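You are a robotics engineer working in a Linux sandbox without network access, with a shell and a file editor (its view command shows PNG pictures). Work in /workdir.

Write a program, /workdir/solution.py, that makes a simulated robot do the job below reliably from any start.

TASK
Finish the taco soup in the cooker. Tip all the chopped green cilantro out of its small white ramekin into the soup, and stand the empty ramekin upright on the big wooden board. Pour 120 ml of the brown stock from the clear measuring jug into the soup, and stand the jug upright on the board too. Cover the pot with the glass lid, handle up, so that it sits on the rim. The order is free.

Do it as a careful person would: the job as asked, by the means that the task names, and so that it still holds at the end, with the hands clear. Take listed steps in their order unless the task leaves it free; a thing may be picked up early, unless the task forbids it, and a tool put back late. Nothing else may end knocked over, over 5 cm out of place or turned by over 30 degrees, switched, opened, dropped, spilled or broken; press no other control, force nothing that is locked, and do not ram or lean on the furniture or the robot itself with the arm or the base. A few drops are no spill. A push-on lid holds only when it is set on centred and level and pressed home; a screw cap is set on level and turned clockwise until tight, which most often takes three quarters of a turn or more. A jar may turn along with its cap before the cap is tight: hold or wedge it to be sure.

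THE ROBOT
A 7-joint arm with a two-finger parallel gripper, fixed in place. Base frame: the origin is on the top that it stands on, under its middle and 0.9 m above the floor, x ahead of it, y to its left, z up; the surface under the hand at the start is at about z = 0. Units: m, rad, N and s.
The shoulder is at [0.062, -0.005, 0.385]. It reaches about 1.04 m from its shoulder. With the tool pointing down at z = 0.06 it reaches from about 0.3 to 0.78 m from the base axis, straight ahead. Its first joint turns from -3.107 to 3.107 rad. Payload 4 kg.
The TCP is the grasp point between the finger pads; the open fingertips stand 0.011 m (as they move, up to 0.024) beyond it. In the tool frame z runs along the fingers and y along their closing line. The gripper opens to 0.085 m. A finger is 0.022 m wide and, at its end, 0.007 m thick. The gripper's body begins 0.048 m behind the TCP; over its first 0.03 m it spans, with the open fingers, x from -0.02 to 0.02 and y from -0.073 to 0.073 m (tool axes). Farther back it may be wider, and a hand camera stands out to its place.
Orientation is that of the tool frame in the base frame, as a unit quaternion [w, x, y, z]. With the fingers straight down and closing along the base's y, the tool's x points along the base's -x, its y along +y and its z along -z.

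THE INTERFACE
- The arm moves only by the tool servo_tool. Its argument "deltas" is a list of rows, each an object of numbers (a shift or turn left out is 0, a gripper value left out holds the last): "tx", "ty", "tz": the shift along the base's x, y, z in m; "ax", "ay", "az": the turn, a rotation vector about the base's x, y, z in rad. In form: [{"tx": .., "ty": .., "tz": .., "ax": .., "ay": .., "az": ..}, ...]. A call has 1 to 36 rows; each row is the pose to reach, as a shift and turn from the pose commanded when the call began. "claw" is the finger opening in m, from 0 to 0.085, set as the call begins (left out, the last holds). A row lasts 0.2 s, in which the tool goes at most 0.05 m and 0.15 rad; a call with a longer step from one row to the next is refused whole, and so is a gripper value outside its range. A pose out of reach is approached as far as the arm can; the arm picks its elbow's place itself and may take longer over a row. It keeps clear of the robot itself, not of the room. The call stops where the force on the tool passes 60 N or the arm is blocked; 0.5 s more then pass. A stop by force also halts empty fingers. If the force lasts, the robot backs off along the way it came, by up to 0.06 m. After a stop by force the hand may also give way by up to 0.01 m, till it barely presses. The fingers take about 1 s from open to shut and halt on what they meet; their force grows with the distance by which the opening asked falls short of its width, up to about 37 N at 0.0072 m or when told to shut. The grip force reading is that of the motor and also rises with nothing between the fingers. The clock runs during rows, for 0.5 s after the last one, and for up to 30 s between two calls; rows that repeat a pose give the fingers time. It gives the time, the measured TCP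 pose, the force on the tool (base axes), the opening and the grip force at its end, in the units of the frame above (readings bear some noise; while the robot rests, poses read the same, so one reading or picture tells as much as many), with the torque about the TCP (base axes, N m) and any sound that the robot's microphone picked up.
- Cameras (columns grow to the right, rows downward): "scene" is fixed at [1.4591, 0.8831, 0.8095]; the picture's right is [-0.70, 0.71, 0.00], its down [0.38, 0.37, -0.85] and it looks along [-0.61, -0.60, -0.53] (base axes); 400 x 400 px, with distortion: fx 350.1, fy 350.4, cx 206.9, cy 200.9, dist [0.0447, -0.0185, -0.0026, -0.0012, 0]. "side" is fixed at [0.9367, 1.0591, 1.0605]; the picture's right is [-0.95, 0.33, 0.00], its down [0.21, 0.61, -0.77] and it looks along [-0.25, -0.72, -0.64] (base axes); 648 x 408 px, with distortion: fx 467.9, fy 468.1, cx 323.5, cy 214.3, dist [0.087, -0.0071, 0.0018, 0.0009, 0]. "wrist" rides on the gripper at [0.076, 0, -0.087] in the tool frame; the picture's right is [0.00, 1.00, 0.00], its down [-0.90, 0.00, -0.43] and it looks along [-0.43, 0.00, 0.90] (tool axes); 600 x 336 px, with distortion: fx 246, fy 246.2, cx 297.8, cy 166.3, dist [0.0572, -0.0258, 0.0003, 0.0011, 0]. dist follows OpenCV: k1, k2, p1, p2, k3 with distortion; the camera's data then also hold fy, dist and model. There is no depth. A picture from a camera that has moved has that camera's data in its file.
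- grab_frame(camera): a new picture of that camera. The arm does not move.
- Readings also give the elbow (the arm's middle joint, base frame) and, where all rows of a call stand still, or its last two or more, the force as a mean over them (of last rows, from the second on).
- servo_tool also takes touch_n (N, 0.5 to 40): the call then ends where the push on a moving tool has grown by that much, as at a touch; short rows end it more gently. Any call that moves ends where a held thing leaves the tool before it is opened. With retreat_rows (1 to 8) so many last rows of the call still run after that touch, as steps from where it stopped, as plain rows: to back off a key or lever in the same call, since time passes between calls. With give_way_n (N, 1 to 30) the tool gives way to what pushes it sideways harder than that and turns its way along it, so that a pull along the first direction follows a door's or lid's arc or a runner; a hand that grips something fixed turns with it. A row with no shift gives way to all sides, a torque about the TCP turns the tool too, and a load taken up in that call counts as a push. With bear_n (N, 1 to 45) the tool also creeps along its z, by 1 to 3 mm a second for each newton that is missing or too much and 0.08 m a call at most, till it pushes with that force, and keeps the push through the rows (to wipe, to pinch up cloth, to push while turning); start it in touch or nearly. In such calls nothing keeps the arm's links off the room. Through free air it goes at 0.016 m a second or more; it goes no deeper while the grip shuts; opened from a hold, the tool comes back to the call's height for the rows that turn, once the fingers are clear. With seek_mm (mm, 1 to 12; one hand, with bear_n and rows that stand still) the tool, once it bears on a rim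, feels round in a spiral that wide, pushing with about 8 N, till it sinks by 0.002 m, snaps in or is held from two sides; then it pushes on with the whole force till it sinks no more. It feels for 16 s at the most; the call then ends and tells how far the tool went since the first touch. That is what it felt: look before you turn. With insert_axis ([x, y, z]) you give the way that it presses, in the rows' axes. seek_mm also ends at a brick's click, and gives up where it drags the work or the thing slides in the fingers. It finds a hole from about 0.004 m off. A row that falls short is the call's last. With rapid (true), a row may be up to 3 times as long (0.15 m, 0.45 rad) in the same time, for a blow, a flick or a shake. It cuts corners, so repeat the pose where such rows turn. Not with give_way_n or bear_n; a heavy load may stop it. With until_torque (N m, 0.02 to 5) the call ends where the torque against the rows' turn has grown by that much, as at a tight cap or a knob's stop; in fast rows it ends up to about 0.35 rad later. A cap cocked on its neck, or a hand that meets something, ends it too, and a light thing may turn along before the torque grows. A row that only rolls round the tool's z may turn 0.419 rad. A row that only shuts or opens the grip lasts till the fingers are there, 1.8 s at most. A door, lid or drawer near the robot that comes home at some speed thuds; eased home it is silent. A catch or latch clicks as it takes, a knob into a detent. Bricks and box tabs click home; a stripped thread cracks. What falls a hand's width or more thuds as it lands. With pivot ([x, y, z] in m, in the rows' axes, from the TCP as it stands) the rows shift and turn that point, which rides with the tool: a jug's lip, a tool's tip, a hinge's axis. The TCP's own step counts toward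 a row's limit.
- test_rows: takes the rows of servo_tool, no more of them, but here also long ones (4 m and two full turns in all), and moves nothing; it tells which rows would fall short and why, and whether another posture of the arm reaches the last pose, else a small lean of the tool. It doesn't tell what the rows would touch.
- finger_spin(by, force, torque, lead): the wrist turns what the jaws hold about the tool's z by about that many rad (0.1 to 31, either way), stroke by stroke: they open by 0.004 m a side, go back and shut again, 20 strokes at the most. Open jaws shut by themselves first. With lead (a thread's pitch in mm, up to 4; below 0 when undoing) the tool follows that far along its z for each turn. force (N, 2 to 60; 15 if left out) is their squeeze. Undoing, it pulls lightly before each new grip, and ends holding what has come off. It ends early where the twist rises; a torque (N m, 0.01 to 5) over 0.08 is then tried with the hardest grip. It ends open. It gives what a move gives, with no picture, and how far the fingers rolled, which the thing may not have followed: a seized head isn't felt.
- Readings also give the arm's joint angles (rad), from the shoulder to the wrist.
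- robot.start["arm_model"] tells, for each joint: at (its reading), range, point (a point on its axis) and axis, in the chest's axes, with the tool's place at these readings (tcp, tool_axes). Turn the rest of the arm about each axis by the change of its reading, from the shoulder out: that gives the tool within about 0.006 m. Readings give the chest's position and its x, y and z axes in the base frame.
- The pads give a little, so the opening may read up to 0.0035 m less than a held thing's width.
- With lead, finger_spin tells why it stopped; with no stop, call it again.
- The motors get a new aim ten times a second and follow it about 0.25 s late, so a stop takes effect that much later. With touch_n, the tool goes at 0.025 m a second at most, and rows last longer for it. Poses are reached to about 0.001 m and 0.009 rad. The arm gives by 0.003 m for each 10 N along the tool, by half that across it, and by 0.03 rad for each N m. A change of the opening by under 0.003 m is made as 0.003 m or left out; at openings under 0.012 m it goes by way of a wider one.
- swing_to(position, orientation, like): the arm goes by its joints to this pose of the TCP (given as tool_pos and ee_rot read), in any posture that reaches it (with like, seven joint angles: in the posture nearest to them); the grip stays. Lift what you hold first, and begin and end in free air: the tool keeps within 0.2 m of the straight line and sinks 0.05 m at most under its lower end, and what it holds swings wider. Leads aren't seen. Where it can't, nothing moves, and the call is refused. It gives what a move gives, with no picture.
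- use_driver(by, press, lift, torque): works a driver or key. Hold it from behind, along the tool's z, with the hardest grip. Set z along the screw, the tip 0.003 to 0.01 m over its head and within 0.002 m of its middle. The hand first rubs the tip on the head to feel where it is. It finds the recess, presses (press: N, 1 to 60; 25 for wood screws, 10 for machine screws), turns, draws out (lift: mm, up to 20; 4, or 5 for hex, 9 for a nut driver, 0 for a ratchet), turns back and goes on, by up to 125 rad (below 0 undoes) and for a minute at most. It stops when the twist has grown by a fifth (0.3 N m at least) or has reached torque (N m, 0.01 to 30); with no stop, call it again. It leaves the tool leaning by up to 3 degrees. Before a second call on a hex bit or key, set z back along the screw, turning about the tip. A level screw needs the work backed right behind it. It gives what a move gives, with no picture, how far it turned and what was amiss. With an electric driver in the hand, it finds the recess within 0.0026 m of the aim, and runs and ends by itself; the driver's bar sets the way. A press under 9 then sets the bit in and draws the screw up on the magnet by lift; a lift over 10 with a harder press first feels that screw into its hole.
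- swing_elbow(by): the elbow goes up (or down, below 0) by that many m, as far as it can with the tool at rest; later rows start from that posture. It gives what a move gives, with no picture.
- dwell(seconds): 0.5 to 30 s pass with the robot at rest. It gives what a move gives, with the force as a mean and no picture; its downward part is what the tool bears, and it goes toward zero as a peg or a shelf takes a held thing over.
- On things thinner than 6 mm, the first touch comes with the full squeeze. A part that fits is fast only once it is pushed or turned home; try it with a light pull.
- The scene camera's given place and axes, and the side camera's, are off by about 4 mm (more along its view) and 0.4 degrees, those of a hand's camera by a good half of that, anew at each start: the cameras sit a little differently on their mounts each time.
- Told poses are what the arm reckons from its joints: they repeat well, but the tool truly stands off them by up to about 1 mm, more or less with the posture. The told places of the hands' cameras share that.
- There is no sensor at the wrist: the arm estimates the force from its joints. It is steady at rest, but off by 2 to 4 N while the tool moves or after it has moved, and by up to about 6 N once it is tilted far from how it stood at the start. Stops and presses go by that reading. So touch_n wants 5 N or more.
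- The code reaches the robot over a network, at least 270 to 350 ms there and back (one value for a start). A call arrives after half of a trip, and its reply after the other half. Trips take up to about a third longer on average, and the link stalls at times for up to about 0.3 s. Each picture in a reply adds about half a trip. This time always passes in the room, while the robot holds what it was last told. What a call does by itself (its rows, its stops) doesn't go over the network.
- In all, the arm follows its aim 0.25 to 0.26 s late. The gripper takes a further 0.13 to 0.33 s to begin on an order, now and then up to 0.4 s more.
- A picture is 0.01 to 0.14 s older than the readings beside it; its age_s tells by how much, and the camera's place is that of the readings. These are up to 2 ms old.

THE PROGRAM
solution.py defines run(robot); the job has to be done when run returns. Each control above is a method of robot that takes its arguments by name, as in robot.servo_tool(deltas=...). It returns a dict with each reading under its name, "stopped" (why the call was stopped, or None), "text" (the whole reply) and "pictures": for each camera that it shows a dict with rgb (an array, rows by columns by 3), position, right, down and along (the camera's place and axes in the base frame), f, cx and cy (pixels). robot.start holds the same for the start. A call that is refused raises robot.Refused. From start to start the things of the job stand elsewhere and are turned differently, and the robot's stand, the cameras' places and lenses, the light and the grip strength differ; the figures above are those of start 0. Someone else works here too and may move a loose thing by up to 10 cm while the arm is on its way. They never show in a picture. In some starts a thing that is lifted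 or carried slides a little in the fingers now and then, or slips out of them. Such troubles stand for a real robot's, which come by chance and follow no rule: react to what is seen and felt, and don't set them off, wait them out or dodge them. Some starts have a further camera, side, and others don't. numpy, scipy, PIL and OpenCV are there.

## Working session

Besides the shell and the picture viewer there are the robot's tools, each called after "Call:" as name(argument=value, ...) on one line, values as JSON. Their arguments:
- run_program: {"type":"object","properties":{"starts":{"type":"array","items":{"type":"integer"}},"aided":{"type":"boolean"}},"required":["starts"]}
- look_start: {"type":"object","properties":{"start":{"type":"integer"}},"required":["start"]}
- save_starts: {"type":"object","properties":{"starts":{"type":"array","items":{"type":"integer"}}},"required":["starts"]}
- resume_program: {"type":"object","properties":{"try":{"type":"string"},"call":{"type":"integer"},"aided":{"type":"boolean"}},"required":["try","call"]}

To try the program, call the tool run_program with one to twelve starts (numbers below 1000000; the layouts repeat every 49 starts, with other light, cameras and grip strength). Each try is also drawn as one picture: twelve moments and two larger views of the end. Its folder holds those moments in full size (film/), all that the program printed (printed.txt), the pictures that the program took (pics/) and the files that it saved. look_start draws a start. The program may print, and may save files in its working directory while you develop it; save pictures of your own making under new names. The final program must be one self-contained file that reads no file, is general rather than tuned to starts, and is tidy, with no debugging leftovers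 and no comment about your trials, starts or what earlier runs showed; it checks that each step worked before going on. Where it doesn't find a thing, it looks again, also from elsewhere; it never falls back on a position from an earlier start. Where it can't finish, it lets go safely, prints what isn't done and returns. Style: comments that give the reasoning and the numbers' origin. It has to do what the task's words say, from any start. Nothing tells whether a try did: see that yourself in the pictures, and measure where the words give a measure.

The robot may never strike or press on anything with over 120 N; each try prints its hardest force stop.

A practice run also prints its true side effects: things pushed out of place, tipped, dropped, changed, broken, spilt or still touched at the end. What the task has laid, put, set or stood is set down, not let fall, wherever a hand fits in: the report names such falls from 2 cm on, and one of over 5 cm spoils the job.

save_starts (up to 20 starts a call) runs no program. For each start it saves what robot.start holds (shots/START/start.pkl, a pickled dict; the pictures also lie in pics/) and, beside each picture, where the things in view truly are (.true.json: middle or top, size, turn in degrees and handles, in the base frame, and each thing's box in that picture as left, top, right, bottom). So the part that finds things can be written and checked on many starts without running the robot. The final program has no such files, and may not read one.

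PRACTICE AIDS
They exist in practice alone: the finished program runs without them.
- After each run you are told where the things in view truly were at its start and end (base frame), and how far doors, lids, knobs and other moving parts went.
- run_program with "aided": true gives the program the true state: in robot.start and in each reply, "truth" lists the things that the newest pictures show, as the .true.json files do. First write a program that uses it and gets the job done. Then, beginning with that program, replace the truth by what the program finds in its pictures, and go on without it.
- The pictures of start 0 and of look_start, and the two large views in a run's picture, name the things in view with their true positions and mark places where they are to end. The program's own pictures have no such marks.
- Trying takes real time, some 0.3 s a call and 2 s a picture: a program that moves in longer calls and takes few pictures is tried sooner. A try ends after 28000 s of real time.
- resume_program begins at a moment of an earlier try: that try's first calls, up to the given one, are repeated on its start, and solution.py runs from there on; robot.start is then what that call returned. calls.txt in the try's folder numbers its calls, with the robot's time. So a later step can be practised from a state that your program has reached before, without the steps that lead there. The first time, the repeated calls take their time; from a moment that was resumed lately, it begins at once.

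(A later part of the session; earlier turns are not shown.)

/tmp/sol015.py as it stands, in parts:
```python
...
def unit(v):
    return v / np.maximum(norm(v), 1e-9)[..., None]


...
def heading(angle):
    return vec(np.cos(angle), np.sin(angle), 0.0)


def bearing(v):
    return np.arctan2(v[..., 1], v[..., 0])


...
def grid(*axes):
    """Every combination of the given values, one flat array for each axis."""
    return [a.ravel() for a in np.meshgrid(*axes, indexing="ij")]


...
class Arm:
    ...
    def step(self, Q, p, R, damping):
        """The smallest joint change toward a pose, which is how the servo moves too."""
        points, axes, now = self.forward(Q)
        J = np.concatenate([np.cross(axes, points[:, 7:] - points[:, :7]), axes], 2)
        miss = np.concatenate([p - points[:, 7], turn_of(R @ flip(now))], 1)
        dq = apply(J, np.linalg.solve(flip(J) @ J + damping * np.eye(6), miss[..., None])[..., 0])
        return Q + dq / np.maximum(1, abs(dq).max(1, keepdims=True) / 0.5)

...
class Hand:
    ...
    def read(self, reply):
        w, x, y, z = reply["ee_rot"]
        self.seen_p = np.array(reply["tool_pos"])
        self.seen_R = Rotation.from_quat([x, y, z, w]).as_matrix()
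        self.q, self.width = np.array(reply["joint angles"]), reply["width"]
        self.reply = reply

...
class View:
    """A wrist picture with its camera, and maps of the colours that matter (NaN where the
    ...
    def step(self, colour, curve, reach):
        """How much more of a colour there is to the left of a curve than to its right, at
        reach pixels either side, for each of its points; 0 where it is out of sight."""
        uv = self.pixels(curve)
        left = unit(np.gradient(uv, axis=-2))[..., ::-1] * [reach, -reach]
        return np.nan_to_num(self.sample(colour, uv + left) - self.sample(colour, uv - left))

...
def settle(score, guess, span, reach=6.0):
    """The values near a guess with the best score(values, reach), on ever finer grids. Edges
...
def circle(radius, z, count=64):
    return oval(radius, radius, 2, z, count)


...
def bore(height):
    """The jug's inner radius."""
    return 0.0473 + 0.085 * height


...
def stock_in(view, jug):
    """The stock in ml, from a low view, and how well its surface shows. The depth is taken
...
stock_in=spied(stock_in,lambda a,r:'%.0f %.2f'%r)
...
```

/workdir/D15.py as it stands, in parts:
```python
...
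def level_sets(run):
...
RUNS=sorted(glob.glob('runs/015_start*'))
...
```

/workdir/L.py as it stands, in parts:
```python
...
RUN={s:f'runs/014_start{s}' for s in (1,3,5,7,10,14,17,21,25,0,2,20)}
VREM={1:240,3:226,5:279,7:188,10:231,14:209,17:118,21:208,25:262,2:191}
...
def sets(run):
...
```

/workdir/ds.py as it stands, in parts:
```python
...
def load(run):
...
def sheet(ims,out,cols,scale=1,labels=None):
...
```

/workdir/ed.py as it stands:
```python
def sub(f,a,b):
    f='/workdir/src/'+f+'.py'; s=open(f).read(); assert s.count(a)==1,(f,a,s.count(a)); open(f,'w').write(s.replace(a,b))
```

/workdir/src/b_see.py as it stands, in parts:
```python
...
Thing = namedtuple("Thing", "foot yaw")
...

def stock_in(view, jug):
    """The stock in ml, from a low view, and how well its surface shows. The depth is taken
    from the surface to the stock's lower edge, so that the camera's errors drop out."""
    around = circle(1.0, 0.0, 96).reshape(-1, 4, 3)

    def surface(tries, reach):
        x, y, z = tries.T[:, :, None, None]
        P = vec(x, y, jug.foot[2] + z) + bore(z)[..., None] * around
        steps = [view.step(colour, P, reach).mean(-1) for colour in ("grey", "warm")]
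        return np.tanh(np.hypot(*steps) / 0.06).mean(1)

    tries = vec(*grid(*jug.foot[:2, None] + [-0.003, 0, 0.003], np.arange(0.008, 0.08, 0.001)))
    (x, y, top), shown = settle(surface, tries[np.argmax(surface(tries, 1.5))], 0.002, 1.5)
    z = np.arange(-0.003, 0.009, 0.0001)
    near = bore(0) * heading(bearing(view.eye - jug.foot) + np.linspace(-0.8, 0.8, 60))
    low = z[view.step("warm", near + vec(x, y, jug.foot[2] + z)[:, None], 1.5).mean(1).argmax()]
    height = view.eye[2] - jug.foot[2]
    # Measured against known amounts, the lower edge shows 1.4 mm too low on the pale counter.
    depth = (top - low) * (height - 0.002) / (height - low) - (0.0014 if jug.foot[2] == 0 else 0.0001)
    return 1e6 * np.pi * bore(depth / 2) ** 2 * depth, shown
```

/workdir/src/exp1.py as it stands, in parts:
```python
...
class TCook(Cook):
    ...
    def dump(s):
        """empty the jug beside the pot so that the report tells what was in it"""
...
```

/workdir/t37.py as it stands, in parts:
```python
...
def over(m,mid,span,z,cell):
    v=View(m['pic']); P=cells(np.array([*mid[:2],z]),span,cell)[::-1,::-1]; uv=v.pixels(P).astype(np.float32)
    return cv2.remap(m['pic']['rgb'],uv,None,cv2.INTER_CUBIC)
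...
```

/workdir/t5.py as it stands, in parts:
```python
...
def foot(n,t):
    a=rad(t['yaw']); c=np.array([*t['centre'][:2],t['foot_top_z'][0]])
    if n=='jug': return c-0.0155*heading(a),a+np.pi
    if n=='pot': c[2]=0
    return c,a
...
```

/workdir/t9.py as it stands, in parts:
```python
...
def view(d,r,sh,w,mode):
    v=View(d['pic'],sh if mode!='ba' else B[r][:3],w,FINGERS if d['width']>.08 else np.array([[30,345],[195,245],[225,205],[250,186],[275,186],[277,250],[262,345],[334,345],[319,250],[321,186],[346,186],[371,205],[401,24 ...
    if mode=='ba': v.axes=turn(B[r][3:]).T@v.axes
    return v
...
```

```bash
cd /workdir && cat fake.py ff.sh D15.py t39.py t37.py && ls runs | tail -30
```

```text
# offline kinematic stand-in for the robot
import pickle,json,glob,sys,time,numpy as np,runpy,cv2
from scipy.spatial.transform import Rotation as Rot
class Fake:
    fake=True
    class Refused(Exception): pass
    def __init__(s,n,M):
        s.M=M; s.start=pickle.load(open(f'/workdir/shots/{n}/start.pkl','rb')); T={}
        for f in glob.glob(f'/workdir/shots/{n}/pics/*.true.json'):
            for t in json.load(open(f))['things']: T[t['name']]=t
        s.start['truth']=list(T.values()); s.T=T
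        s.arm=M['Arm'](s.start); s.q=np.array(s.start['joint angles'])[None]; s.w=0.085; s.t=0; s.worst=9; s.pics=0; s.calls=0
    def pose(s):
        P,_,R=s.arm.forward(s.q); return P[0,7],R[0]
    def rep(s):
        p,R=s.pose(); x,y,z,w=Rot.from_matrix(R).as_quat(); s.calls+=1
        return {'tool_pos':p,'ee_rot':[w,x,y,z],'joint angles':s.q[0],'width':s.w,'stopped':None,'time':s.t,'text':'','wrist_force':[0,0,0]}
    def servo_tool(s,deltas,claw=None,**k):
        assert 1<=len(deltas)<=36,len(deltas)
        p,R=s.pose(); lp,lR=p,R
        for d in deltas:
            v=np.array([d.get(a,0) for a in('tx','ty','tz','ax','ay','az')]); pp,RR=p+v[:3],Rot.from_rotvec(v[3:]).as_matrix()@R
            assert np.linalg.norm(pp-lp)<0.05 and Rot.from_matrix(RR@lR.T).magnitude()<0.15
            lp,lR=pp,RR
            for i in range(3): s.q=np.clip(s.arm.step(s.q,pp[None],RR[None],1e-4),s.arm.low,s.arm.high)
            s.worst=min(s.worst,np.minimum(s.q-s.arm.low,s.arm.high-s.q).min())
        s.t+=0.2*len(deltas)+0.8
        if claw is not None: s.w=max(claw,0.01)
        if k.get('touch_n')==8: return {**s.rep(),'stopped':'touch'}
        return s.rep()
    def swing_to(s,position,orientation,like):
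        s.q=np.array(like)[None]; s.t+=5; return s.rep()
    def dwell(s,seconds): s.t+=seconds; return s.rep()
    def grab_frame(s,camera):
        M=s.M; p,R=s.pose(); A=(R@M['CAMERA_R']).T; s.pics+=1
        pic=dict(s.start['pictures']['wrist']); pic.update(position=p+R@M['CAMERA_P'],right=A[0],down=A[1],along=A[2])
        v,u=np.mgrid[:336,:600]; d=np.stack([(u-pic['cx'])/pic['f'],(v-pic['cy'])/pic['f'],np.ones(u.shape)],-1); d[...,:2]/=1+0.04*(d[...,:2]**2).sum(-1,keepdims=True); d=d@A
        P=pic['position']+d*((0.032-pic['position'][2])/np.minimum(d[...,2:],-1e-3)); b=s.T['wooden board']
        rgb=np.full((336,600,3),200,np.uint8); rgb[M['Block'](b['centre'],np.radians(b['yaw']),M['BOARD'][:2],0,None).flat_gap(P)<0]=(160,110,70)
        pic['rgb']=rgb; return {'pictures':{'wrist':pic}}
def patch(M,r):
    cook=[]; init=M['Cook'].__init__
    def spyinit(c,robot): init(c,robot); cook.append(c)
    M['Cook'].__init__=spyinit
    M['calibrate']=lambda p:()
    M['matches']=lambda n,*a:iter([M['from_truth'](n,r.T[M['NAMES'][n]])])
    M['search']=M['recognise']=lambda n,v,t:(t,0.9)
    M['cilantro_in']=lambda v,t:0 if cook[0].tips else 3700
    M['stock_in']=lambda v,t:(V0-120*bool(cook[0].pours),0.9)
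V0=215
if __name__=='__main__':
    import os,io,traceback
    src=open('/workdir/solution.py').read(); os.makedirs(f'/tmp/fk{os.getpid()}',exist_ok=True); os.chdir(f'/tmp/fk{os.getpid()}')
    for n in map(int,sys.argv[1:]):
        M={}; exec(compile(src,'solution.py','exec'),M)
        r=Fake(n,M); patch(M,r); t0=time.time(); print('==',n); open('log.txt','w')
        try: M['run'](r)
        except Exception as e: print('FAIL',repr(e),[(x.name,x.lineno) for x in traceback.extract_tb(e.__traceback__)][1:])
        print(open('log.txt').read().strip().replace('survey ()',''))
        print('   cpu %.1f robot %.0f worst %.2f calls %d pics %d'%(time.time()-t0,r.t,r.worst,r.calls,r.pics))
#!/bin/bash
# ff.sh starts... : offline planner test on two cores
cd /workdir; a=(); b=(); i=0
for s in "$@"; do if (( i++ % 2 )); then b+=($s); else a+=($s); fi; done
OMP_NUM_THREADS=1 python3 fake.py ${a[@]} > /tmp/f1.txt 2>&1 & OMP_NUM_THREADS=1 python3 fake.py ${b[@]} > /tmp/f2.txt 2>&1; wait
cat /tmp/f1.txt /tmp/f2.txt | tr '\n' '|' | sed "s/|==/\n==/g; s/no clear way within the arm's reach/NOWAY/g; s/ramekin/ram/g; s/  */ /g" | sort -k2 -n
import ds,pickle,os,glob,re
from S import *
def mount_of(run,M):
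    f=run+'/mount.pkl'
    if not os.path.exists(f): pickle.dump(calibrate([m['pic'] for m in M[:5]]),open(f,'wb'))
    return pickle.load(open(f,'rb'))
def level_sets(run):
    M=ds.load(run); mount=mount_of(run,M); out=[]; prev=None
    for m in M:
        if m['tag']=='level':
            if prev!='level': out.append([])
            m['mount']=mount; m['jug']=Thing(*m['things']['jug']); e=np.array(m['pic']['position'])-m['jug'].foot-[0,0,.05]
            m['geo']=(round(np.degrees(np.arcsin(e[2]/norm(e)))),round(norm(e),2)); out[-1].append(m)
        prev=m['tag']
    return out
RUNS=sorted(glob.glob('runs/015_start*'))
if __name__=='__main__':
    R={}; ims=[]; lab=[]
    for run in RUNS:
        for S in level_sets(run):
            v=[stock_in(View(m['pic'],*m['mount']),m['jug']) for m in S]; a=np.array([x[0] for x in v]); ok=a<340
            for m,x in zip(S,a):
                if ok.sum()>1 or x>340: R.setdefault((m['jug'].foot[2]>0,*m['geo']),[]).append(int(round(x-a[ok].mean())))
                if abs(x-np.median(a[ok]))>12 and len(ims)<12: ims.append(m['pic']['rgb'][70:290,190:410]); lab.append('%s %d/%d'%(run[14:],x,np.median(a[ok])))
    for k in sorted(R): print(k,R[k])
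    ds.sheet(ims,'v/a.png',4,1.5,lab)
from D15 import *
import sys
src=open('src/b_see.py').read(); i=src.index('def stock_in'); f=src[i:].replace('def stock_in','def parts').replace('    height = view.eye','    return x,y,top,low,shown\n    height = view.eye').replace('0.008, 0.08,','0.008, 0.055,'); exec(f)
out={}
for run in RUNS:
    o=run[14:]+':'
    for S in level_sets(run):
        o+=' |'
        for m in S:
            if m['geo'][1]>0.33: continue
            v=View(m['pic'],*m['mount']); x,y,top,low,sh=parts(v,m['jug']); t=m['truth']['jug']; T=np.array(t['centre'][:2])-0.0155*heading(rad(t['yaw']))[:2]
            u=unit((v.eye-m['jug'].foot)[:2]); al=(np.array([x,y])-T)@u
            o+=' %s%.1f/%.1f(%.0f)'%({.25:'a',.3:'b',.27:'c',.22:'d'}[m['geo'][1]],top*1000,low*1000,al*1000)
    print(o)
import ds,pickle
from S import *
def over(m,mid,span,z,cell):
    v=View(m['pic']); P=cells(np.array([*mid[:2],z]),span,cell)[::-1,::-1]; uv=v.pixels(P).astype(np.float32)
    return cv2.remap(m['pic']['rgb'],uv,None,cv2.INTER_CUBIC)
if __name__=='__main__':
  ims=[];lab=[]
  for s in (100,122,141,118):
    M=ds.load(f'runs/015_start{s}'); B=[m for m in M if m['tag']=='board']
    for m in (B[0],B[-1]): ims.append(over(m,[.88,.0],.17,.032,.001)); lab.append(s)
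  for s in (103,113,118,124):
    M=ds.load(f'runs/015_start{s}'); R=[m for m in M if m['tag']=='ramekin']
    ims.append(np.vstack([np.hstack([over(m,m['truth']['ramekin']['centre'],.05,m['truth']['ramekin']['centre'][2],.0006) for m in R[k:k+2]]) for k in (0,2)])); lab.append(s)
  ds.sheet(ims,'v/a.png',4,1,lab)
013_start3
013_start32
013_start41
013_start8
014_start0
014_start1
014_start10
014_start14
014_start17
014_start2
014_start20
014_start21
014_start25
014_start3
014_start5
014_start7
015_start100
015_start103
015_start113
015_start118
015_start122
015_start123
015_start124
015_start127
015_start130
015_start141
015_start98
015_start99
016_start118
017_start113
```

```bash
cd /workdir && cat L.py t25.py S.py ds.py; for r in runs/015_start*; do echo $r $(grep -E "MEASURE|POUR" $r/log.txt | tr '\n' ' '); done; python3 t39.py
```

```text
import ds,pickle,os
from S import *
RUN={s:f'runs/014_start{s}' for s in (1,3,5,7,10,14,17,21,25,0,2,20)}
VREM={1:240,3:226,5:279,7:188,10:231,14:209,17:118,21:208,25:262,2:191}
def jug_of(t):
    a=rad(t['yaw']); c=np.array([*t['centre'][:2],0.032 if t['foot_top_z'][0]>0.02 else 0])
    return Thing(c-0.0155*heading(a),a+np.pi)
def sets(run):
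    M=ds.load(run); f=run+'/mount.pkl'
    if not os.path.exists(f): pickle.dump(calibrate([m['pic'] for m in M[:5]]),open(f,'wb'))
    mount=pickle.load(open(f,'rb')); out=[]
    for i,m in enumerate(M):
        if m['tag']=='lev62':
            g={M[j]['tag']:M[j] for j in range(i-1,min(i+3,len(M))) if j==i-1 or M[j]['tag'].startswith('lev')}
            out.append((jug_of(m['truth']['jug']),g))
    return M,mount,out
from L import *
import glob
runs_=sorted(glob.glob('runs/014_start*'))+sorted(glob.glob('runs/013_start*'))
def survey(run):
    M=ds.load(run); S=[m for m in M if m['tag']=='survey']; f=run+'/mount.pkl'
    if not os.path.exists(f): pickle.dump(calibrate([m['pic'] for m in S]),open(f,'wb'))
    mount=pickle.load(open(f,'rb')); return M,mount,S
def truth(n,t):
    a=rad(t['yaw']); c=np.array([*t['centre'][:2],t['foot_top_z'][0]])
    if n=='jug': return jug_of(t)
    if n in('pot','board'): c[2]=0
    if n=='lid' and c[2]>0.15: c[2]=SEAT_Z
    return Thing(c,a)
if __name__=='__main__':
  ims=[]
  for run in ('runs/014_start0','runs/014_start5','runs/014_start25','runs/014_start21'):
    M,mount,S=survey(run); V=[View(m['pic'],*mount) for m in S]
    P=cells(np.array([0.55,0,0.03]),0.95)[::-1,::-1]
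    rgb=[]
    for v,m in zip(V,S):
        for i in range(3): v.maps[i]=np.where(np.isnan(v.maps['grey']),np.nan,m['pic']['rgb'][...,i]).astype(np.float32)
    im=np.stack([t/np.maximum(s,1) for t,s in [overhead(V,i,P) for i in range(3)]],-1); ims.append(im.astype(np.uint8))
    t,s=overhead(V,'brown',P); ims.append(np.repeat((t/np.maximum(s,1)*255).astype(np.uint8)[...,None],3,2))
    t,s=overhead(V,'warm',P); ims.append(np.repeat(np.clip(t/np.maximum(s,1)*400,0,255).astype(np.uint8)[...,None],3,2))
  ds.sheet(ims,'v/a.png',3,1)
# dev: load motion + perception as a module
import numpy as np
exec(open('/workdir/src/a_motion.py').read()); exec(open('/workdir/src/b_see.py').read())
np.set_printoptions(precision=2,suppress=True,linewidth=200)
# dataset access: list of (tag, Cam-dict, meta) per run
import pickle,glob,json,cv2,numpy as np
def load(run):
    meta=pickle.load(open(run+'/meta.pkl','rb')); fs=sorted(glob.glob(run+'/pics/*_wrist.json'))
    ps=[]
    for f in fs:
        p=json.load(open(f)); p['file']=f[:-5]+'.png'; ps.append(p)
    ps=ps[-len(meta):]
    for p,m in zip(ps,meta):
        assert np.allclose(p['position'],m['cam'],atol=1e-3),(p['file'],)
        p['rgb']=cv2.imread(p['file'])[:,:,::-1].copy(); m['pic']=p
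    return meta
def sheet(ims,out,cols,scale=1,labels=None):
    ims=[cv2.resize(np.ascontiguousarray(i),None,fx=scale,fy=scale,interpolation=cv2.INTER_AREA if scale<1 else cv2.INTER_CUBIC) for i in ims]
    if labels:
        for i,l in zip(ims,labels): cv2.putText(i,str(l),(3,12),0,0.42,(255,0,255),1)
    h=max(i.shape[0] for i in ims); w=max(i.shape[1] for i in ims)
    ims=[np.pad(i,((0,h-i.shape[0]),(0,w-i.shape[1]),(0,0))) for i in ims]
    while len(ims)%cols: ims.append(ims[0]*0)
    cv2.imwrite(out,np.vstack([np.hstack(ims[k:k+cols]) for k in range(0,len(ims),cols)])[:,:,::-1])
runs/015_start100 MEASURE 216 MEASURE 217 POUR 78.9 MEASURE 105
runs/015_start103 MEASURE 261 POUR 75.2 MEASURE 156 POUR 75.2 MEASURE 146
runs/015_start113 MEASURE 274 POUR 74.2 MEASURE 192 POUR 74.2 MEASURE 184 POUR 74.2 MEASURE 169
runs/015_start118 MEASURE 258 POUR 75.4 MEASURE 375 POUR 75.4 MEASURE 145
runs/015_start122 MEASURE 246 MEASURE 246 POUR 76.4 MEASURE 152 POUR 76.4 MEASURE 143 POUR 76.4 MEASURE 137
runs/015_start123 MEASURE 255 POUR 75.6 MEASURE 148 POUR 75.6 MEASURE 137
runs/015_start124 MEASURE 287 POUR 73.3 MEASURE 184 POUR 73.3 MEASURE 177
runs/015_start127 MEASURE 240 POUR 76.8 MEASURE 119
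runs/015_start130 MEASURE 228 POUR 77.8 MEASURE 115
runs/015_start141 MEASURE 294 MEASURE 285 POUR 72.8 MEASURE 200 POUR 72.8 MEASURE 206 POUR 72.8 MEASURE 203
runs/015_start98 MEASURE 237 MEASURE 236 POUR 77.1 MEASURE 134 POUR 77.1 MEASURE 130 POUR 77.1 MEASURE 127
runs/015_start99 MEASURE 214 POUR 79.1 MEASURE 94
100: | b28.9/-3.0(-8) b28.5/-2.8(-3) b33.0/2.5(3) | b33.3/2.8(3) b33.6/3.0(3) b31.5/-2.5(-5) | b19.9/5.5(3) c18.0/3.5(2)
103: | b39.6/3.8(-0) b39.7/3.3(3) a38.0/1.7(1) | b28.7/7.9(4) c25.0/3.9(0) c24.7/1.4(-2) | b27.8/8.3(5) c23.6/3.7(1) c26.6/7.1(1)
113: | b40.8/3.0(1) a40.7/2.8(-0) a39.4/1.3(-1) | b33.0/8.9(5) a31.2/5.7(3) a31.5/5.2(2) | b31.6/8.2(5) a29.9/5.2(3) a31.0/5.6(2) | b29.2/8.5(6) a27.9/5.2(4) a28.3/5.3(2)
118: | b39.6/3.8(1) b38.2/2.7(-3) | b27.1/7.1(1) | b29.2/8.9(2)
122: | b32.9/-0.4(-6) b37.6/1.7(-3) | b37.2/3.0(-1) a33.4/-0.3(-3) a37.9/3.1(0) | b29.0/8.9(3) c27.8/8.6(2) | b28.0/8.9(3) c26.6/8.5(2) | b27.1/8.9(4) c23.9/6.6(1)
123: | a36.7/1.3(1) a38.2/2.8(-2) a37.1/1.1(1) | b26.3/6.4(3) a26.8/6.0(3) b27.3/8.3(3) | b21.4/3.8(-1) b26.0/7.6(3) a23.8/4.5(1)
124: | a42.4/2.9(-2) b44.0/5.2(0) c42.6/3.3(-1) | b30.2/6.4(1) b25.5/0.1(-6) a30.0/4.4(-0) | b31.0/7.4(2) b29.1/4.4(-1) c30.3/6.9(1)
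127: | b37.3/3.9(1) a38.0/4.9(3) a36.6/3.1(-1) | b16.0/1.6(-6) a21.3/4.7(-1) b20.5/4.2(1)
130: | a33.9/1.7(-0) a34.5/2.1(1) b33.7/1.8(-0) | b23.4/8.7(5) a19.9/3.4(2) c19.7/3.8(2)
141: | b39.5/-1.8(-3) | b39.8/-0.0(-0) a40.3/0.8(-1) b41.6/2.4(2) | b29.4/3.0(0) b31.8/4.0(2) c31.3/4.5(2) | b31.9/3.9(-3) b30.2/2.7(-3) c34.1/6.7(4) | b32.4/5.2(-1) b33.3/6.3(1) b24.9/-1.1(-6)
98: | b37.5/4.1(0) b35.3/2.1(-1) b30.5/-3.0(-6) | b34.5/1.1(0) a31.0/-1.5(-3) a36.3/2.9(-0) | b24.1/6.5(3) c23.9/5.6(2) c19.0/-1.6(-3) | b23.2/6.1(3) c23.0/5.3(2) c16.5/-2.9(-5) | b22.5/5.9(3) c22.7/5.3(2)
99: | b31.4/1.1(-0) a32.8/2.5(1) c33.0/2.1(1) | b20.7/8.0(4) b17.3/4.6(5) a17.2/3.9(4)
```

```bash
cd /workdir && cat > t40.py <<'E'
from D15 import *
import L,sys
def stock2(view,jug,mode):
    around = circle(1.0, 0.0, 96).reshape(-1, 4, 3)
    toward=unit((view.eye-jug.foot)*[1,1,0]); side=np.cross(UP,toward)
    def surf(C,reach):
        P = C[:,None,None] + bore(C[:,2]-jug.foot[2])[:,None,None,None]*around
        steps = [view.step(colour, P, reach).mean(-1) for colour in ("grey", "warm")]
        return np.tanh(np.hypot(*steps) / 0.06).mean(1)
    if mode=='fixed':
        B=np.array([side,UP]); tries=vec(*grid(np.arange(-2,3)*0.002,np.arange(0.008,0.056,0.001)))
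    else:
        B=np.array([side,UP,toward]); tries=vec(*grid([-0.003,0,0.003],np.arange(0.008,0.056,0.001),[-0.003,0,0.003]))
    f=lambda t,r: surf(jug.foot+t@B,r)
    t,shown=settle(f,tries[np.argmax(f(tries,1.5))],0.002,1.5); C=jug.foot+t@B; top=t[1]
    z = np.arange(-0.006, 0.013, 0.0001); z=z[z<top-0.006]
    near = bore(0) * heading(bearing(toward) + np.linspace(-0.8, 0.8, 60))
    s=view.step("warm", near + vec(C[0], C[1], jug.foot[2] + z)[:, None], 1.5).mean(1)
    low = z[s.argmax()]
    height = view.eye[2] - jug.foot[2]
    depth = (top - low) * (height - 0.002) / (height - low) - (0.0014 if jug.foot[2] == 0 else 0.0001)
    return 1e6 * np.pi * bore(depth / 2) ** 2 * depth, shown,top,low
if __name__=='__main__':
  import pickle
  D=[]
  for run in RUNS:
    for S in level_sets(run):
        D.append((run[14:],None,[(m['pic'],m['mount'],m['jug'],m['geo']) for m in S if m['geo'][1]<0.33]))
  for s,run in L.RUN.items():
    M,mount,out=L.sets(run)
    for k,(jug,g) in enumerate(out):
        print(s,k,jug.foot[2],list(g)) if s==1 else 0
        D.append(('o%d'%s,L.VREM.get(s) if k==len(out)-1 else None,[(m['pic'],mount,jug,t) for t,m in g.items() if t.startswith('lev')]))
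  pickle.dump(D,open('/tmp/lev.pkl','wb'))
E
python3 t40.py; python3 - <<'E'
import pickle,numpy as np
D=pickle.load(open('/tmp/lev.pkl','rb'))
for n,v,S in D:
    if n[0]=='o':
        print(n,v,S[0][2][0][2] if S else '',[(t,round(np.degrees(np.arcsin(-p['along'][2])))) for p,_,j,t in S])
E
```

```text
1 0 0.0 ['jug', 'lev62', 'lev45', 'lev28']
1 1 0.032 ['jug', 'lev62', 'lev45', 'lev28']
o1 None 0.0 [('lev62', 62), ('lev45', 45), ('lev28', 28)]
o1 240 0.032 [('lev62', 62), ('lev45', 45), ('lev28', 28)]
o3 None 0.0 [('lev62', 62), ('lev45', 45), ('lev28', 28)]
o3 226 0.032 [('lev62', 62), ('lev45', 45), ('lev28', 28)]
o5 None 0.0 [('lev62', 62), ('lev45', 45), ('lev28', 28)]
o5 279 0.032 [('lev62', 62), ('lev45', 45), ('lev28', 28)]
o7 None 0.0 [('lev62', 62), ('lev45', 45), ('lev28', 28)]
o7 188 0.032 [('lev62', 62), ('lev45', 45), ('lev28', 28)]
o10 None 0.0 [('lev62', 62), ('lev45', 45), ('lev28', 28)]
o10 231 0.032 [('lev62', 62), ('lev45', 45), ('lev28', 28)]
o14 None 0.0 [('lev62', 62), ('lev45', 45), ('lev28', 28)]
o14 209 0.032 [('lev62', 62), ('lev45', 45), ('lev28', 28)]
o17 None 0.0 [('lev62', 62), ('lev45', 45), ('lev28', 28)]
o17 118 0.032 [('lev62', 62), ('lev45', 45), ('lev28', 28)]
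o21 None 0.0 [('lev62', 62), ('lev45', 45), ('lev28', 28)]
o21 208 0.032 [('lev62', 62), ('lev45', 45), ('lev28', 28)]
o25 None 0.0 [('lev62', 62), ('lev45', 45), ('lev28', 28)]
o25 262 0.032 [('lev62', 62), ('lev45', 45), ('lev28', 28)]
o0 None 0.0 [('lev62', 62), ('lev45', 45), ('lev28', 28)]
o0 None 0.032 [('lev62', 62), ('lev45', 45), ('lev28', 28)]
o2 None 0.0 [('lev62', 62), ('lev45', 45), ('lev28', 28)]
o2 191 0.032 [('lev62', 62), ('lev45', 45), ('lev28', 28)]
o20 None 0.0 [('lev62', 62), ('lev45', 45), ('lev28', 28)]
o20 None 0.032 [('lev62', 62), ('lev45', 45), ('lev28', 28)]
```

```bash
cd /workdir && cat > t41.py <<'E'
from t40 import *
import pickle
D=pickle.load(open('/tmp/lev.pkl','rb')); res={m:{0:[],1:[]} for m in('old','free','fixed')}
for n,V,S in D:
    if n[0]=='o': S=[s for s in S if s[3]=='lev28']
    o='%s %s %s'%(n,'B' if S[0][2][0][2] else 'C',V or '')
    vs=[(View(p,*m),Thing(*j)) for p,m,j,_ in S]
    for mode in res:
        r=[(stock_in(v,j) if mode=='old' else stock2(v,j,mode)) for v,j in vs]; a=np.array([x[0] for x in r])
        o+=' | '+' '.join('%.0f'%x for x in a)
        if len(a)>1: res[mode][int(S[0][2][0][2]>0)]+=list((a-a.mean())*np.sqrt(len(a)/(len(a)-1)))
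    print(o,' '.join('%.2f'%x[1] for x in r),' '.join('%.1f'%(x[3]*1000) for x in r))
for m in res: print(m,[np.std(res[m][k]).round(1) for k in (0,1)])
E
python3 t41.py
```

```text
100 C  | 220 216 216 | 233 210 216 | 204 212 216 0.99 1.00 0.90 1.2 -0.8 -1.4
100 C  | 216 217 237 | 217 218 236 | 214 216 216 0.85 0.89 0.98 -0.3 -0.9 1.0
100 B  | 105 105 | 105 105 | 106 108 0.87 0.87 2.7 1.7
103 C  | 260 264 261 | 260 263 261 | 262 262 261 0.78 0.86 0.92 2.7 3.2 2.6
103 B  | 156 155 169 | 155 155 171 | 152 156 163 0.83 0.78 0.93 4.7 3.4 3.7
103 B  | 147 146 145 | 146 145 146 | 144 147 149 0.82 0.78 0.78 4.0 2.7 5.4
113 C  | 274 275 274 | 273 277 273 | 275 275 274 0.94 0.82 0.96 1.7 4.0 0.7
113 B  | 183 192 197 | 183 192 187 | 177 193 186 0.80 0.85 0.73 5.3 4.2 2.5
113 B  | 177 184 191 | 176 185 180 | 180 185 196 0.81 0.86 0.74 4.9 4.1 3.0
113 B  | 156 169 171 | 156 167 163 | 162 170 159 0.81 0.84 0.73 5.6 3.8 1.7
118 C  | 260 256 | 260 256 | 260 256 0.87 0.98 4.7 3.2
118 B  | 149 | 149 | 150 0.89 4.7
118 B  | 153 | 149 | 151 0.87 5.4
122 C  | 234 257 | 234 240 | 255 259 0.98 0.98 5.3 4.8
122 C  | 246 237 251 | 247 237 250 | 246 237 250 0.95 0.98 0.89 3.8 2.1 2.9
122 B  | 152 144 | 142 145 | 148 149 0.88 0.81 7.0 4.8
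122 B  | 143 135 | 138 136 | 140 130 0.88 0.79 7.3 5.5
122 B  | 137 127 | 129 127 | 131 127 0.86 0.76 6.5 4.1
123 C  | 252 255 257 | 254 256 257 | 251 255 255 0.76 0.94 0.78 2.9 2.4 2.2
123 B  | 148 155 142 | 149 155 142 | 152 152 145 0.65 0.62 0.85 2.1 2.1 5.6
123 B  | 128 137 142 | 130 137 143 | 129 139 143 0.68 0.88 0.68 3.4 4.7 3.5
124 C  | 289 286 287 | 288 286 287 | 288 286 287 0.85 0.86 0.87 5.6 5.2 6.5
124 B  | 178 184 191 | 185 183 191 | 177 177 187 0.81 0.79 0.89 6.7 4.0 5.9
124 B  | 177 183 175 | 178 183 175 | 178 182 178 0.87 0.85 0.80 5.3 4.9 5.1
127 C  | 241 240 240 | 241 240 241 | 240 242 241 0.90 0.87 0.92 2.0 3.3 2.7
127 B  | 103 121 119 | 103 122 119 | 94 124 122 0.98 0.83 0.75 5.3 3.4 2.0
130 C  | 228 230 226 | 227 232 225 | 229 230 226 0.91 0.89 0.91 0.3 3.0 0.3
130 B  | 109 120 115 | 109 121 115 | 111 123 117 0.74 0.90 0.79 3.0 2.3 1.4
141 C  | 294 | 294 | 295 0.99 -1.3
141 C  | 285 284 285 | 286 284 284 | 285 283 289 0.92 0.89 0.97 0.7 1.7 1.2
141 B  | 195 207 200 | 195 208 200 | 194 207 197 0.80 0.81 0.91 3.8 3.7 1.1
141 B  | 209 203 206 | 209 204 207 | 201 207 206 0.78 0.89 0.88 7.4 5.6 -0.9
141 B  | 203 203 187 | 202 198 187 | 202 203 189 0.75 0.79 1.00 7.1 5.7 4.2
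98 C  | 241 237 232 | 241 237 234 | 239 236 245 0.92 0.95 0.99 3.1 2.3 1.1
98 C  | 236 226 240 | 237 226 239 | 238 243 239 0.97 1.00 0.97 1.1 1.3 2.0
98 B  | 130 134 147 | 130 134 142 | 130 138 129 0.82 0.87 0.93 5.7 4.2 1.9
98 B  | 126 130 612 | 126 130 117 | 127 135 115 0.82 0.86 0.67 3.9 2.7 3.5
98 B  | 122 127 | 121 128 | 123 132 0.83 0.89 4.3 2.5
99 C  | 213 214 218 | 213 213 219 | 212 212 218 0.85 0.81 0.92 3.1 3.4 -1.0
99 B  | 94 92 96 | 93 91 97 | 101 89 100 0.76 0.70 0.67 3.8 0.5 0.3
o1 C  | 278 | 279 | 279 0.86 1.8
o1 B 240 | 237 | 236 | 237 0.82 3.7
o3 C  | 224 | 224 | 224 0.92 3.2
o3 B 226 | 220 | 220 | 220 0.92 5.0
o5 C  | 272 | 272 | 273 0.77 3.5
o5 B 279 | 277 | 277 | 277 0.97 6.6
o7 C  | 247 | 247 | 247 0.91 1.0
o7 B 188 | 190 | 190 | 190 0.90 3.5
o10 C  | 228 | 228 | 228 0.84 2.7
o10 B 231 | 227 | 227 | 228 0.89 3.8
o14 C  | 209 | 209 | 210 0.90 4.6
o14 B 209 | 214 | 214 | 216 0.87 5.2
o17 C  | 281 | 280 | 282 0.87 2.1
o17 B 118 | 114 | 114 | 115 0.86 3.4
o21 C  | 209 | 208 | 210 0.87 1.7
o21 B 208 | 199 | 199 | 200 0.94 3.0
o25 C  | 260 | 259 | 259 0.87 0.6
o25 B 262 | 269 | 270 | 270 0.87 3.7
o0 C  | 225 | 225 | 225 0.98 4.3
o0 B  | 230 | 230 | 234 0.85 4.3
o2 C  | 295 | 296 | 295 0.93 3.8
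o2 B 191 | 186 | 187 | 187 0.75 3.9
o20 C  | 274 | 274 | 273 0.86 3.1
o20 B  | 193 | 193 | 194 0.80 4.0
old [np.float64(5.7), np.float64(62.3)]
free [np.float64(5.4), np.float64(5.5)]
fixed [np.float64(3.4), np.float64(6.9)]
```

```bash
cd /workdir && cat > t41.py <<'E'
from D15 import *
import pickle,sys
def stock2(view,jug,mode,soft,lowmode):
    around = circle(1.0, 0.0, 96).reshape(-1, 4, 3)
    toward=unit((view.eye-jug.foot)*[1,1,0]); side=np.cross(UP,toward)
    def surf(C,reach):
        P = C[:,None,None] + bore(C[:,2]-jug.foot[2])[:,None,None,None]*around
        steps = [view.step(colour, P, reach).mean(-1) for colour in ("grey", "warm")]
        return soft(np.hypot(*steps)).mean(1)
    if mode=='fixed':
        B=np.array([side,UP]); tries=vec(*grid(np.arange(-2,3)*0.002,np.arange(0.008,0.056,0.001)))
    else:
        B=np.array([side,UP,toward]); tries=vec(*grid([-0.003,0,0.003],np.arange(0.008,0.056,0.001),[-0.003,0,0.003]))
    f=lambda t,r: surf(jug.foot+t@B,r)
    t,shown=settle(f,tries[np.argmax(f(tries,1.5))],0.002,1.5); C=jug.foot+t@B; top=t[1]
    z = np.arange(-0.006, 0.013, 0.0001); z=z[z<top-0.006]
    near = bore(0) * heading(bearing(toward) + np.linspace(-0.8, 0.8, 60))
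    s=view.step("warm", near + vec(C[0], C[1], jug.foot[2] + z)[:, None], 1.5).mean(1)
    low = z[s.argmax()]
    if lowmode:
        w=np.maximum(s-0.6*s.max(),0)*(abs(z-low)<0.003); low=(w*z).sum()/w.sum()
    height = view.eye[2] - jug.foot[2]
    depth = (top - low) * (height - 0.002) / (height - low) - (0.0014 if jug.foot[2] == 0 else 0.0001)
    return 1e6 * np.pi * bore(depth / 2) ** 2 * depth, shown,top,low
if __name__=='__main__':
  D=pickle.load(open('/tmp/lev.pkl','rb'))
  softs={'t.06':lambda x:np.tanh(x/.06),'t.15':lambda x:np.tanh(x/.15),'r.1':lambda x:x/(x+.1),'lin':lambda x:x}
  modes=[(m,s,l) for m in('free','fixed') for s in softs for l in (1,)]+[('free','t.15',0)]
  res={m:{0:[],1:[],'V':[],'d':[]} for m in modes}; first={}
  for n,V,S in D:
    if n[0]=='o': S=[s for s in S if s[3]=='lev28']
    vs=[(View(p,*m),Thing(*j)) for p,m,j,_ in S]; B=int(S[0][2][0][2]>0)
    for mode in res:
        a=np.array([stock2(v,j,mode[0],softs[mode[1]],mode[2])[0] for v,j in vs])
        if len(a)>1: res[mode][B]+=list((a-a.mean())*np.sqrt(len(a)/(len(a)-1)))
        if V: res[mode]['V'].append(a[0]-V)
        if n in('o3','o5','o10','o14','o21','o25') and not B: res[mode]['d'].append(a[0]-{'o3':226,'o5':279,'o10':231,'o14':209,'o21':208,'o25':262}[n])
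  for m in res: print(m,[np.std(res[m][k]).round(1) for k in (0,1)],np.round(res[m]['V']),np.round(res[m]['d']))
E
python3 t41.py
```

```text
('free', 't.06', 1) [np.float64(5.4), np.float64(5.3)] [ -4.  -7.  -4.   1.  -5.   5.  -5. -10.   7.  -6.] [-1. -8. -3.  0.  1. -3.]
('free', 't.15', 1) [np.float64(3.8), np.float64(18.1)] [ -5.  -8.  -3.   0.  -7.   3.  -7. -11.   6.  -6.] [-3. -6. -4.  1.  1. -3.]
('free', 'r.1', 1) [np.float64(3.4), np.float64(5.9)] [ -5.  -8.  -4.   0.  -7.   2.  -7. -10.   6.  -6.] [-3. -7. -4.  0.  1. -3.]
('free', 'lin', 1) [np.float64(3.8), np.float64(42.4)] [ -6. -12.  -3.  -1.  -8.   3.  -7. -11.   6.  -6.] [-4. -4. -5.  1. -0. -4.]
('fixed', 't.06', 1) [np.float64(3.4), np.float64(6.9)] [-4. -7. -3.  1. -5.  5. -4. -9.  7. -5.] [-2. -7. -3.  0.  2. -3.]
('fixed', 't.15', 1) [np.float64(4.2), np.float64(19.8)] [-4. -9. -3.  0. -7.  3. -6. -8.  7. -5.] [-5. -6. -5. -1.  2. -3.]
('fixed', 'r.1', 1) [np.float64(4.3), np.float64(6.8)] [-4. -9. -3.  0. -7.  3. -6. -8.  6. -5.] [-6. -6. -4. -2.  3. -3.]
('fixed', 'lin', 1) [np.float64(5.5), np.float64(52.2)] [ -5. -12.  -3.  -1.  -8.   2.  -5.  -7.   7.  -4.] [-8. -7. -5. -2.  3. -4.]
('free', 't.15', 0) [np.float64(3.4), np.float64(18.0)] [ -5.  -6.  -2.   1.  -4.   4.  -6. -11.   8.  -5.] [-4. -6. -4.  0.  0. -4.]
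```

```bash
cd /workdir && python3 - <<'E'
from ed import sub
s=open('src/b_see.py').read(); i=s.index('def stock_in')
s=s[:i]+'''def stock_in(view, jug):
    """The stock in ml, from a low view, and how well its surface shows. The depth is taken
    from the surface to the stock's lower edge, so that the camera's errors drop out."""
    around = circle(1.0, 0.0, 96).reshape(-1, 4, 3)

    def surface(tries, reach):
        x, y, z = tries.T[:, :, None, None]
        P = vec(x, y, jug.foot[2] + z) + bore(z)[..., None] * around
        steps = np.hypot(*[view.step(colour, P, reach).mean(-1) for colour in ("grey", "warm")])
        return (steps / (steps + 0.05)).mean(1)

    depths = np.arange(0.008, 0.056, 0.001)      # 60 to 430 ml
    tries = vec(*grid(*jug.foot[:2, None] + [-0.003, 0, 0.003], depths))
    (x, y, top), shown = settle(surface, tries[np.argmax(surface(tries, 1.5))], 0.002, 1.5)
    z = np.arange(-0.006, min(0.013, top - 0.005), 0.0001)
    near = bore(0) * heading(bearing(view.eye - jug.foot) + np.linspace(-0.8, 0.8, 60))
    steps = view.step("warm", near + vec(x, y, jug.foot[2] + z)[:, None], 1.5).mean(1)
    low, height = z[steps.argmax()], view.eye[2] - jug.foot[2]
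    # Measured against known amounts, the lower edge shows 1.1 mm too low on the pale counter
    # and 0.4 mm too high on the wood.
    depth = (top - low) * (height - 0.002) / (height - low) + (0.0004 if jug.foot[2] else -0.0011)
    return 1e6 * np.pi * bore(depth / 2) ** 2 * depth, shown
'''
open('src/b_see.py','w').write(s)
E
cat > t42.py <<'E'
from D15 import *
import pickle
D=pickle.load(open('/tmp/lev.pkl','rb')); res={0:[],1:[],'V':[],'d':[],'s':[]}; o=''; last=None
for n,V,S in D:
    if n[0]=='o': S=[s for s in S if s[3]=='lev28']
    B=int(S[0][2][0][2]>0); r=np.array([stock_in(View(p,*m),Thing(*j)) for p,m,j,_ in S]); a=r[:,0]; res['s']+=list(r[:,1])
    if len(a)>1: res[B]+=list((a-a.mean())*np.sqrt(len(a)/(len(a)-1)))
    if V: res['V'].append(a[0]-V)
    if n in('o3','o5','o10','o14','o21','o25') and not B: res['d'].append(a[0]-{'o3':226,'o5':279,'o10':231,'o14':209,'o21':208,'o25':262}[n])
    if n[0]!='o': o+=('\n'+n if n!=last else '')+' %s%.0f'%('CB'[B],np.median(a)); last=n
print([np.std(res[k]).round(1) for k in (0,1)],np.round(res['V']),np.round(res['d']),np.percentile(res['s'],[0,5,50]),o)
# hidden / wrong place scores
for run in RUNS:
    for S in level_sets(run):
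        for m in S:
            if m['geo'][1]>0.33: print(run[14:],np.round(stock_in(View(m['pic'],*m['mount']),m['jug']),2),end='; ')
print([round(stock_in(View(p,*m),Thing(j[0]+[0.15,0,0],0))[1],2) for n,V,S in D[:12] for p,m,j,_ in S[:1]])
E
python3 t42.py
```

```text
[np.float64(5.0), np.float64(5.8)] [ 1. -4.  1.  5. -1.  7. -0. -6. 12. -1.] [-1. -5. -2.  2.  3.  0.] [0.48 0.55 0.66] 
100 C217 C219 B108
103 C263 B158 B148
113 C275 B194 B187 B170
118 C262 B153 B152
122 C243 C249 B147 B141 B129
123 C258 B152 B139
124 C290 B189 B181
127 C242 B122
130 C230 B118
141 C283 C285 B204 B210 B206
98 C239 C239 B139 B128 B128
99 C214 B97
100 [74.41  0.45]; 118 [394.63   0.4 ]; 118 [141.64   0.53]; 122 [336.16   0.46]; 122 [308.2    0.47]; 122 [329.09   0.46]; 98 [40.17  0.44]; [np.float32(0.36), np.float32(0.32), np.float32(0.41), np.float32(0.36), np.float32(0.79), np.float32(0.79), np.float32(0.25), np.float32(0.56), np.float32(0.71), np.float32(0.45), np.float32(0.3), np.float32(0.38)]
```

```bash
cd /workdir && cat > t43.py <<'E'
from t37 import *
ims=[];lab=[]
for s in (100,122,141,118,99,103):
    M=ds.load(f'runs/015_start{s}'); B=[m for m in M if m['tag']=='board']
    m=B[0]; ims.append(over(m,m['things']['board'][0],.36,.032,.0015)); lab.append(s)
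ds.sheet(ims,'v/a.png',3,1,lab)
E
python3 t43.py
```

```text
(no output)
```

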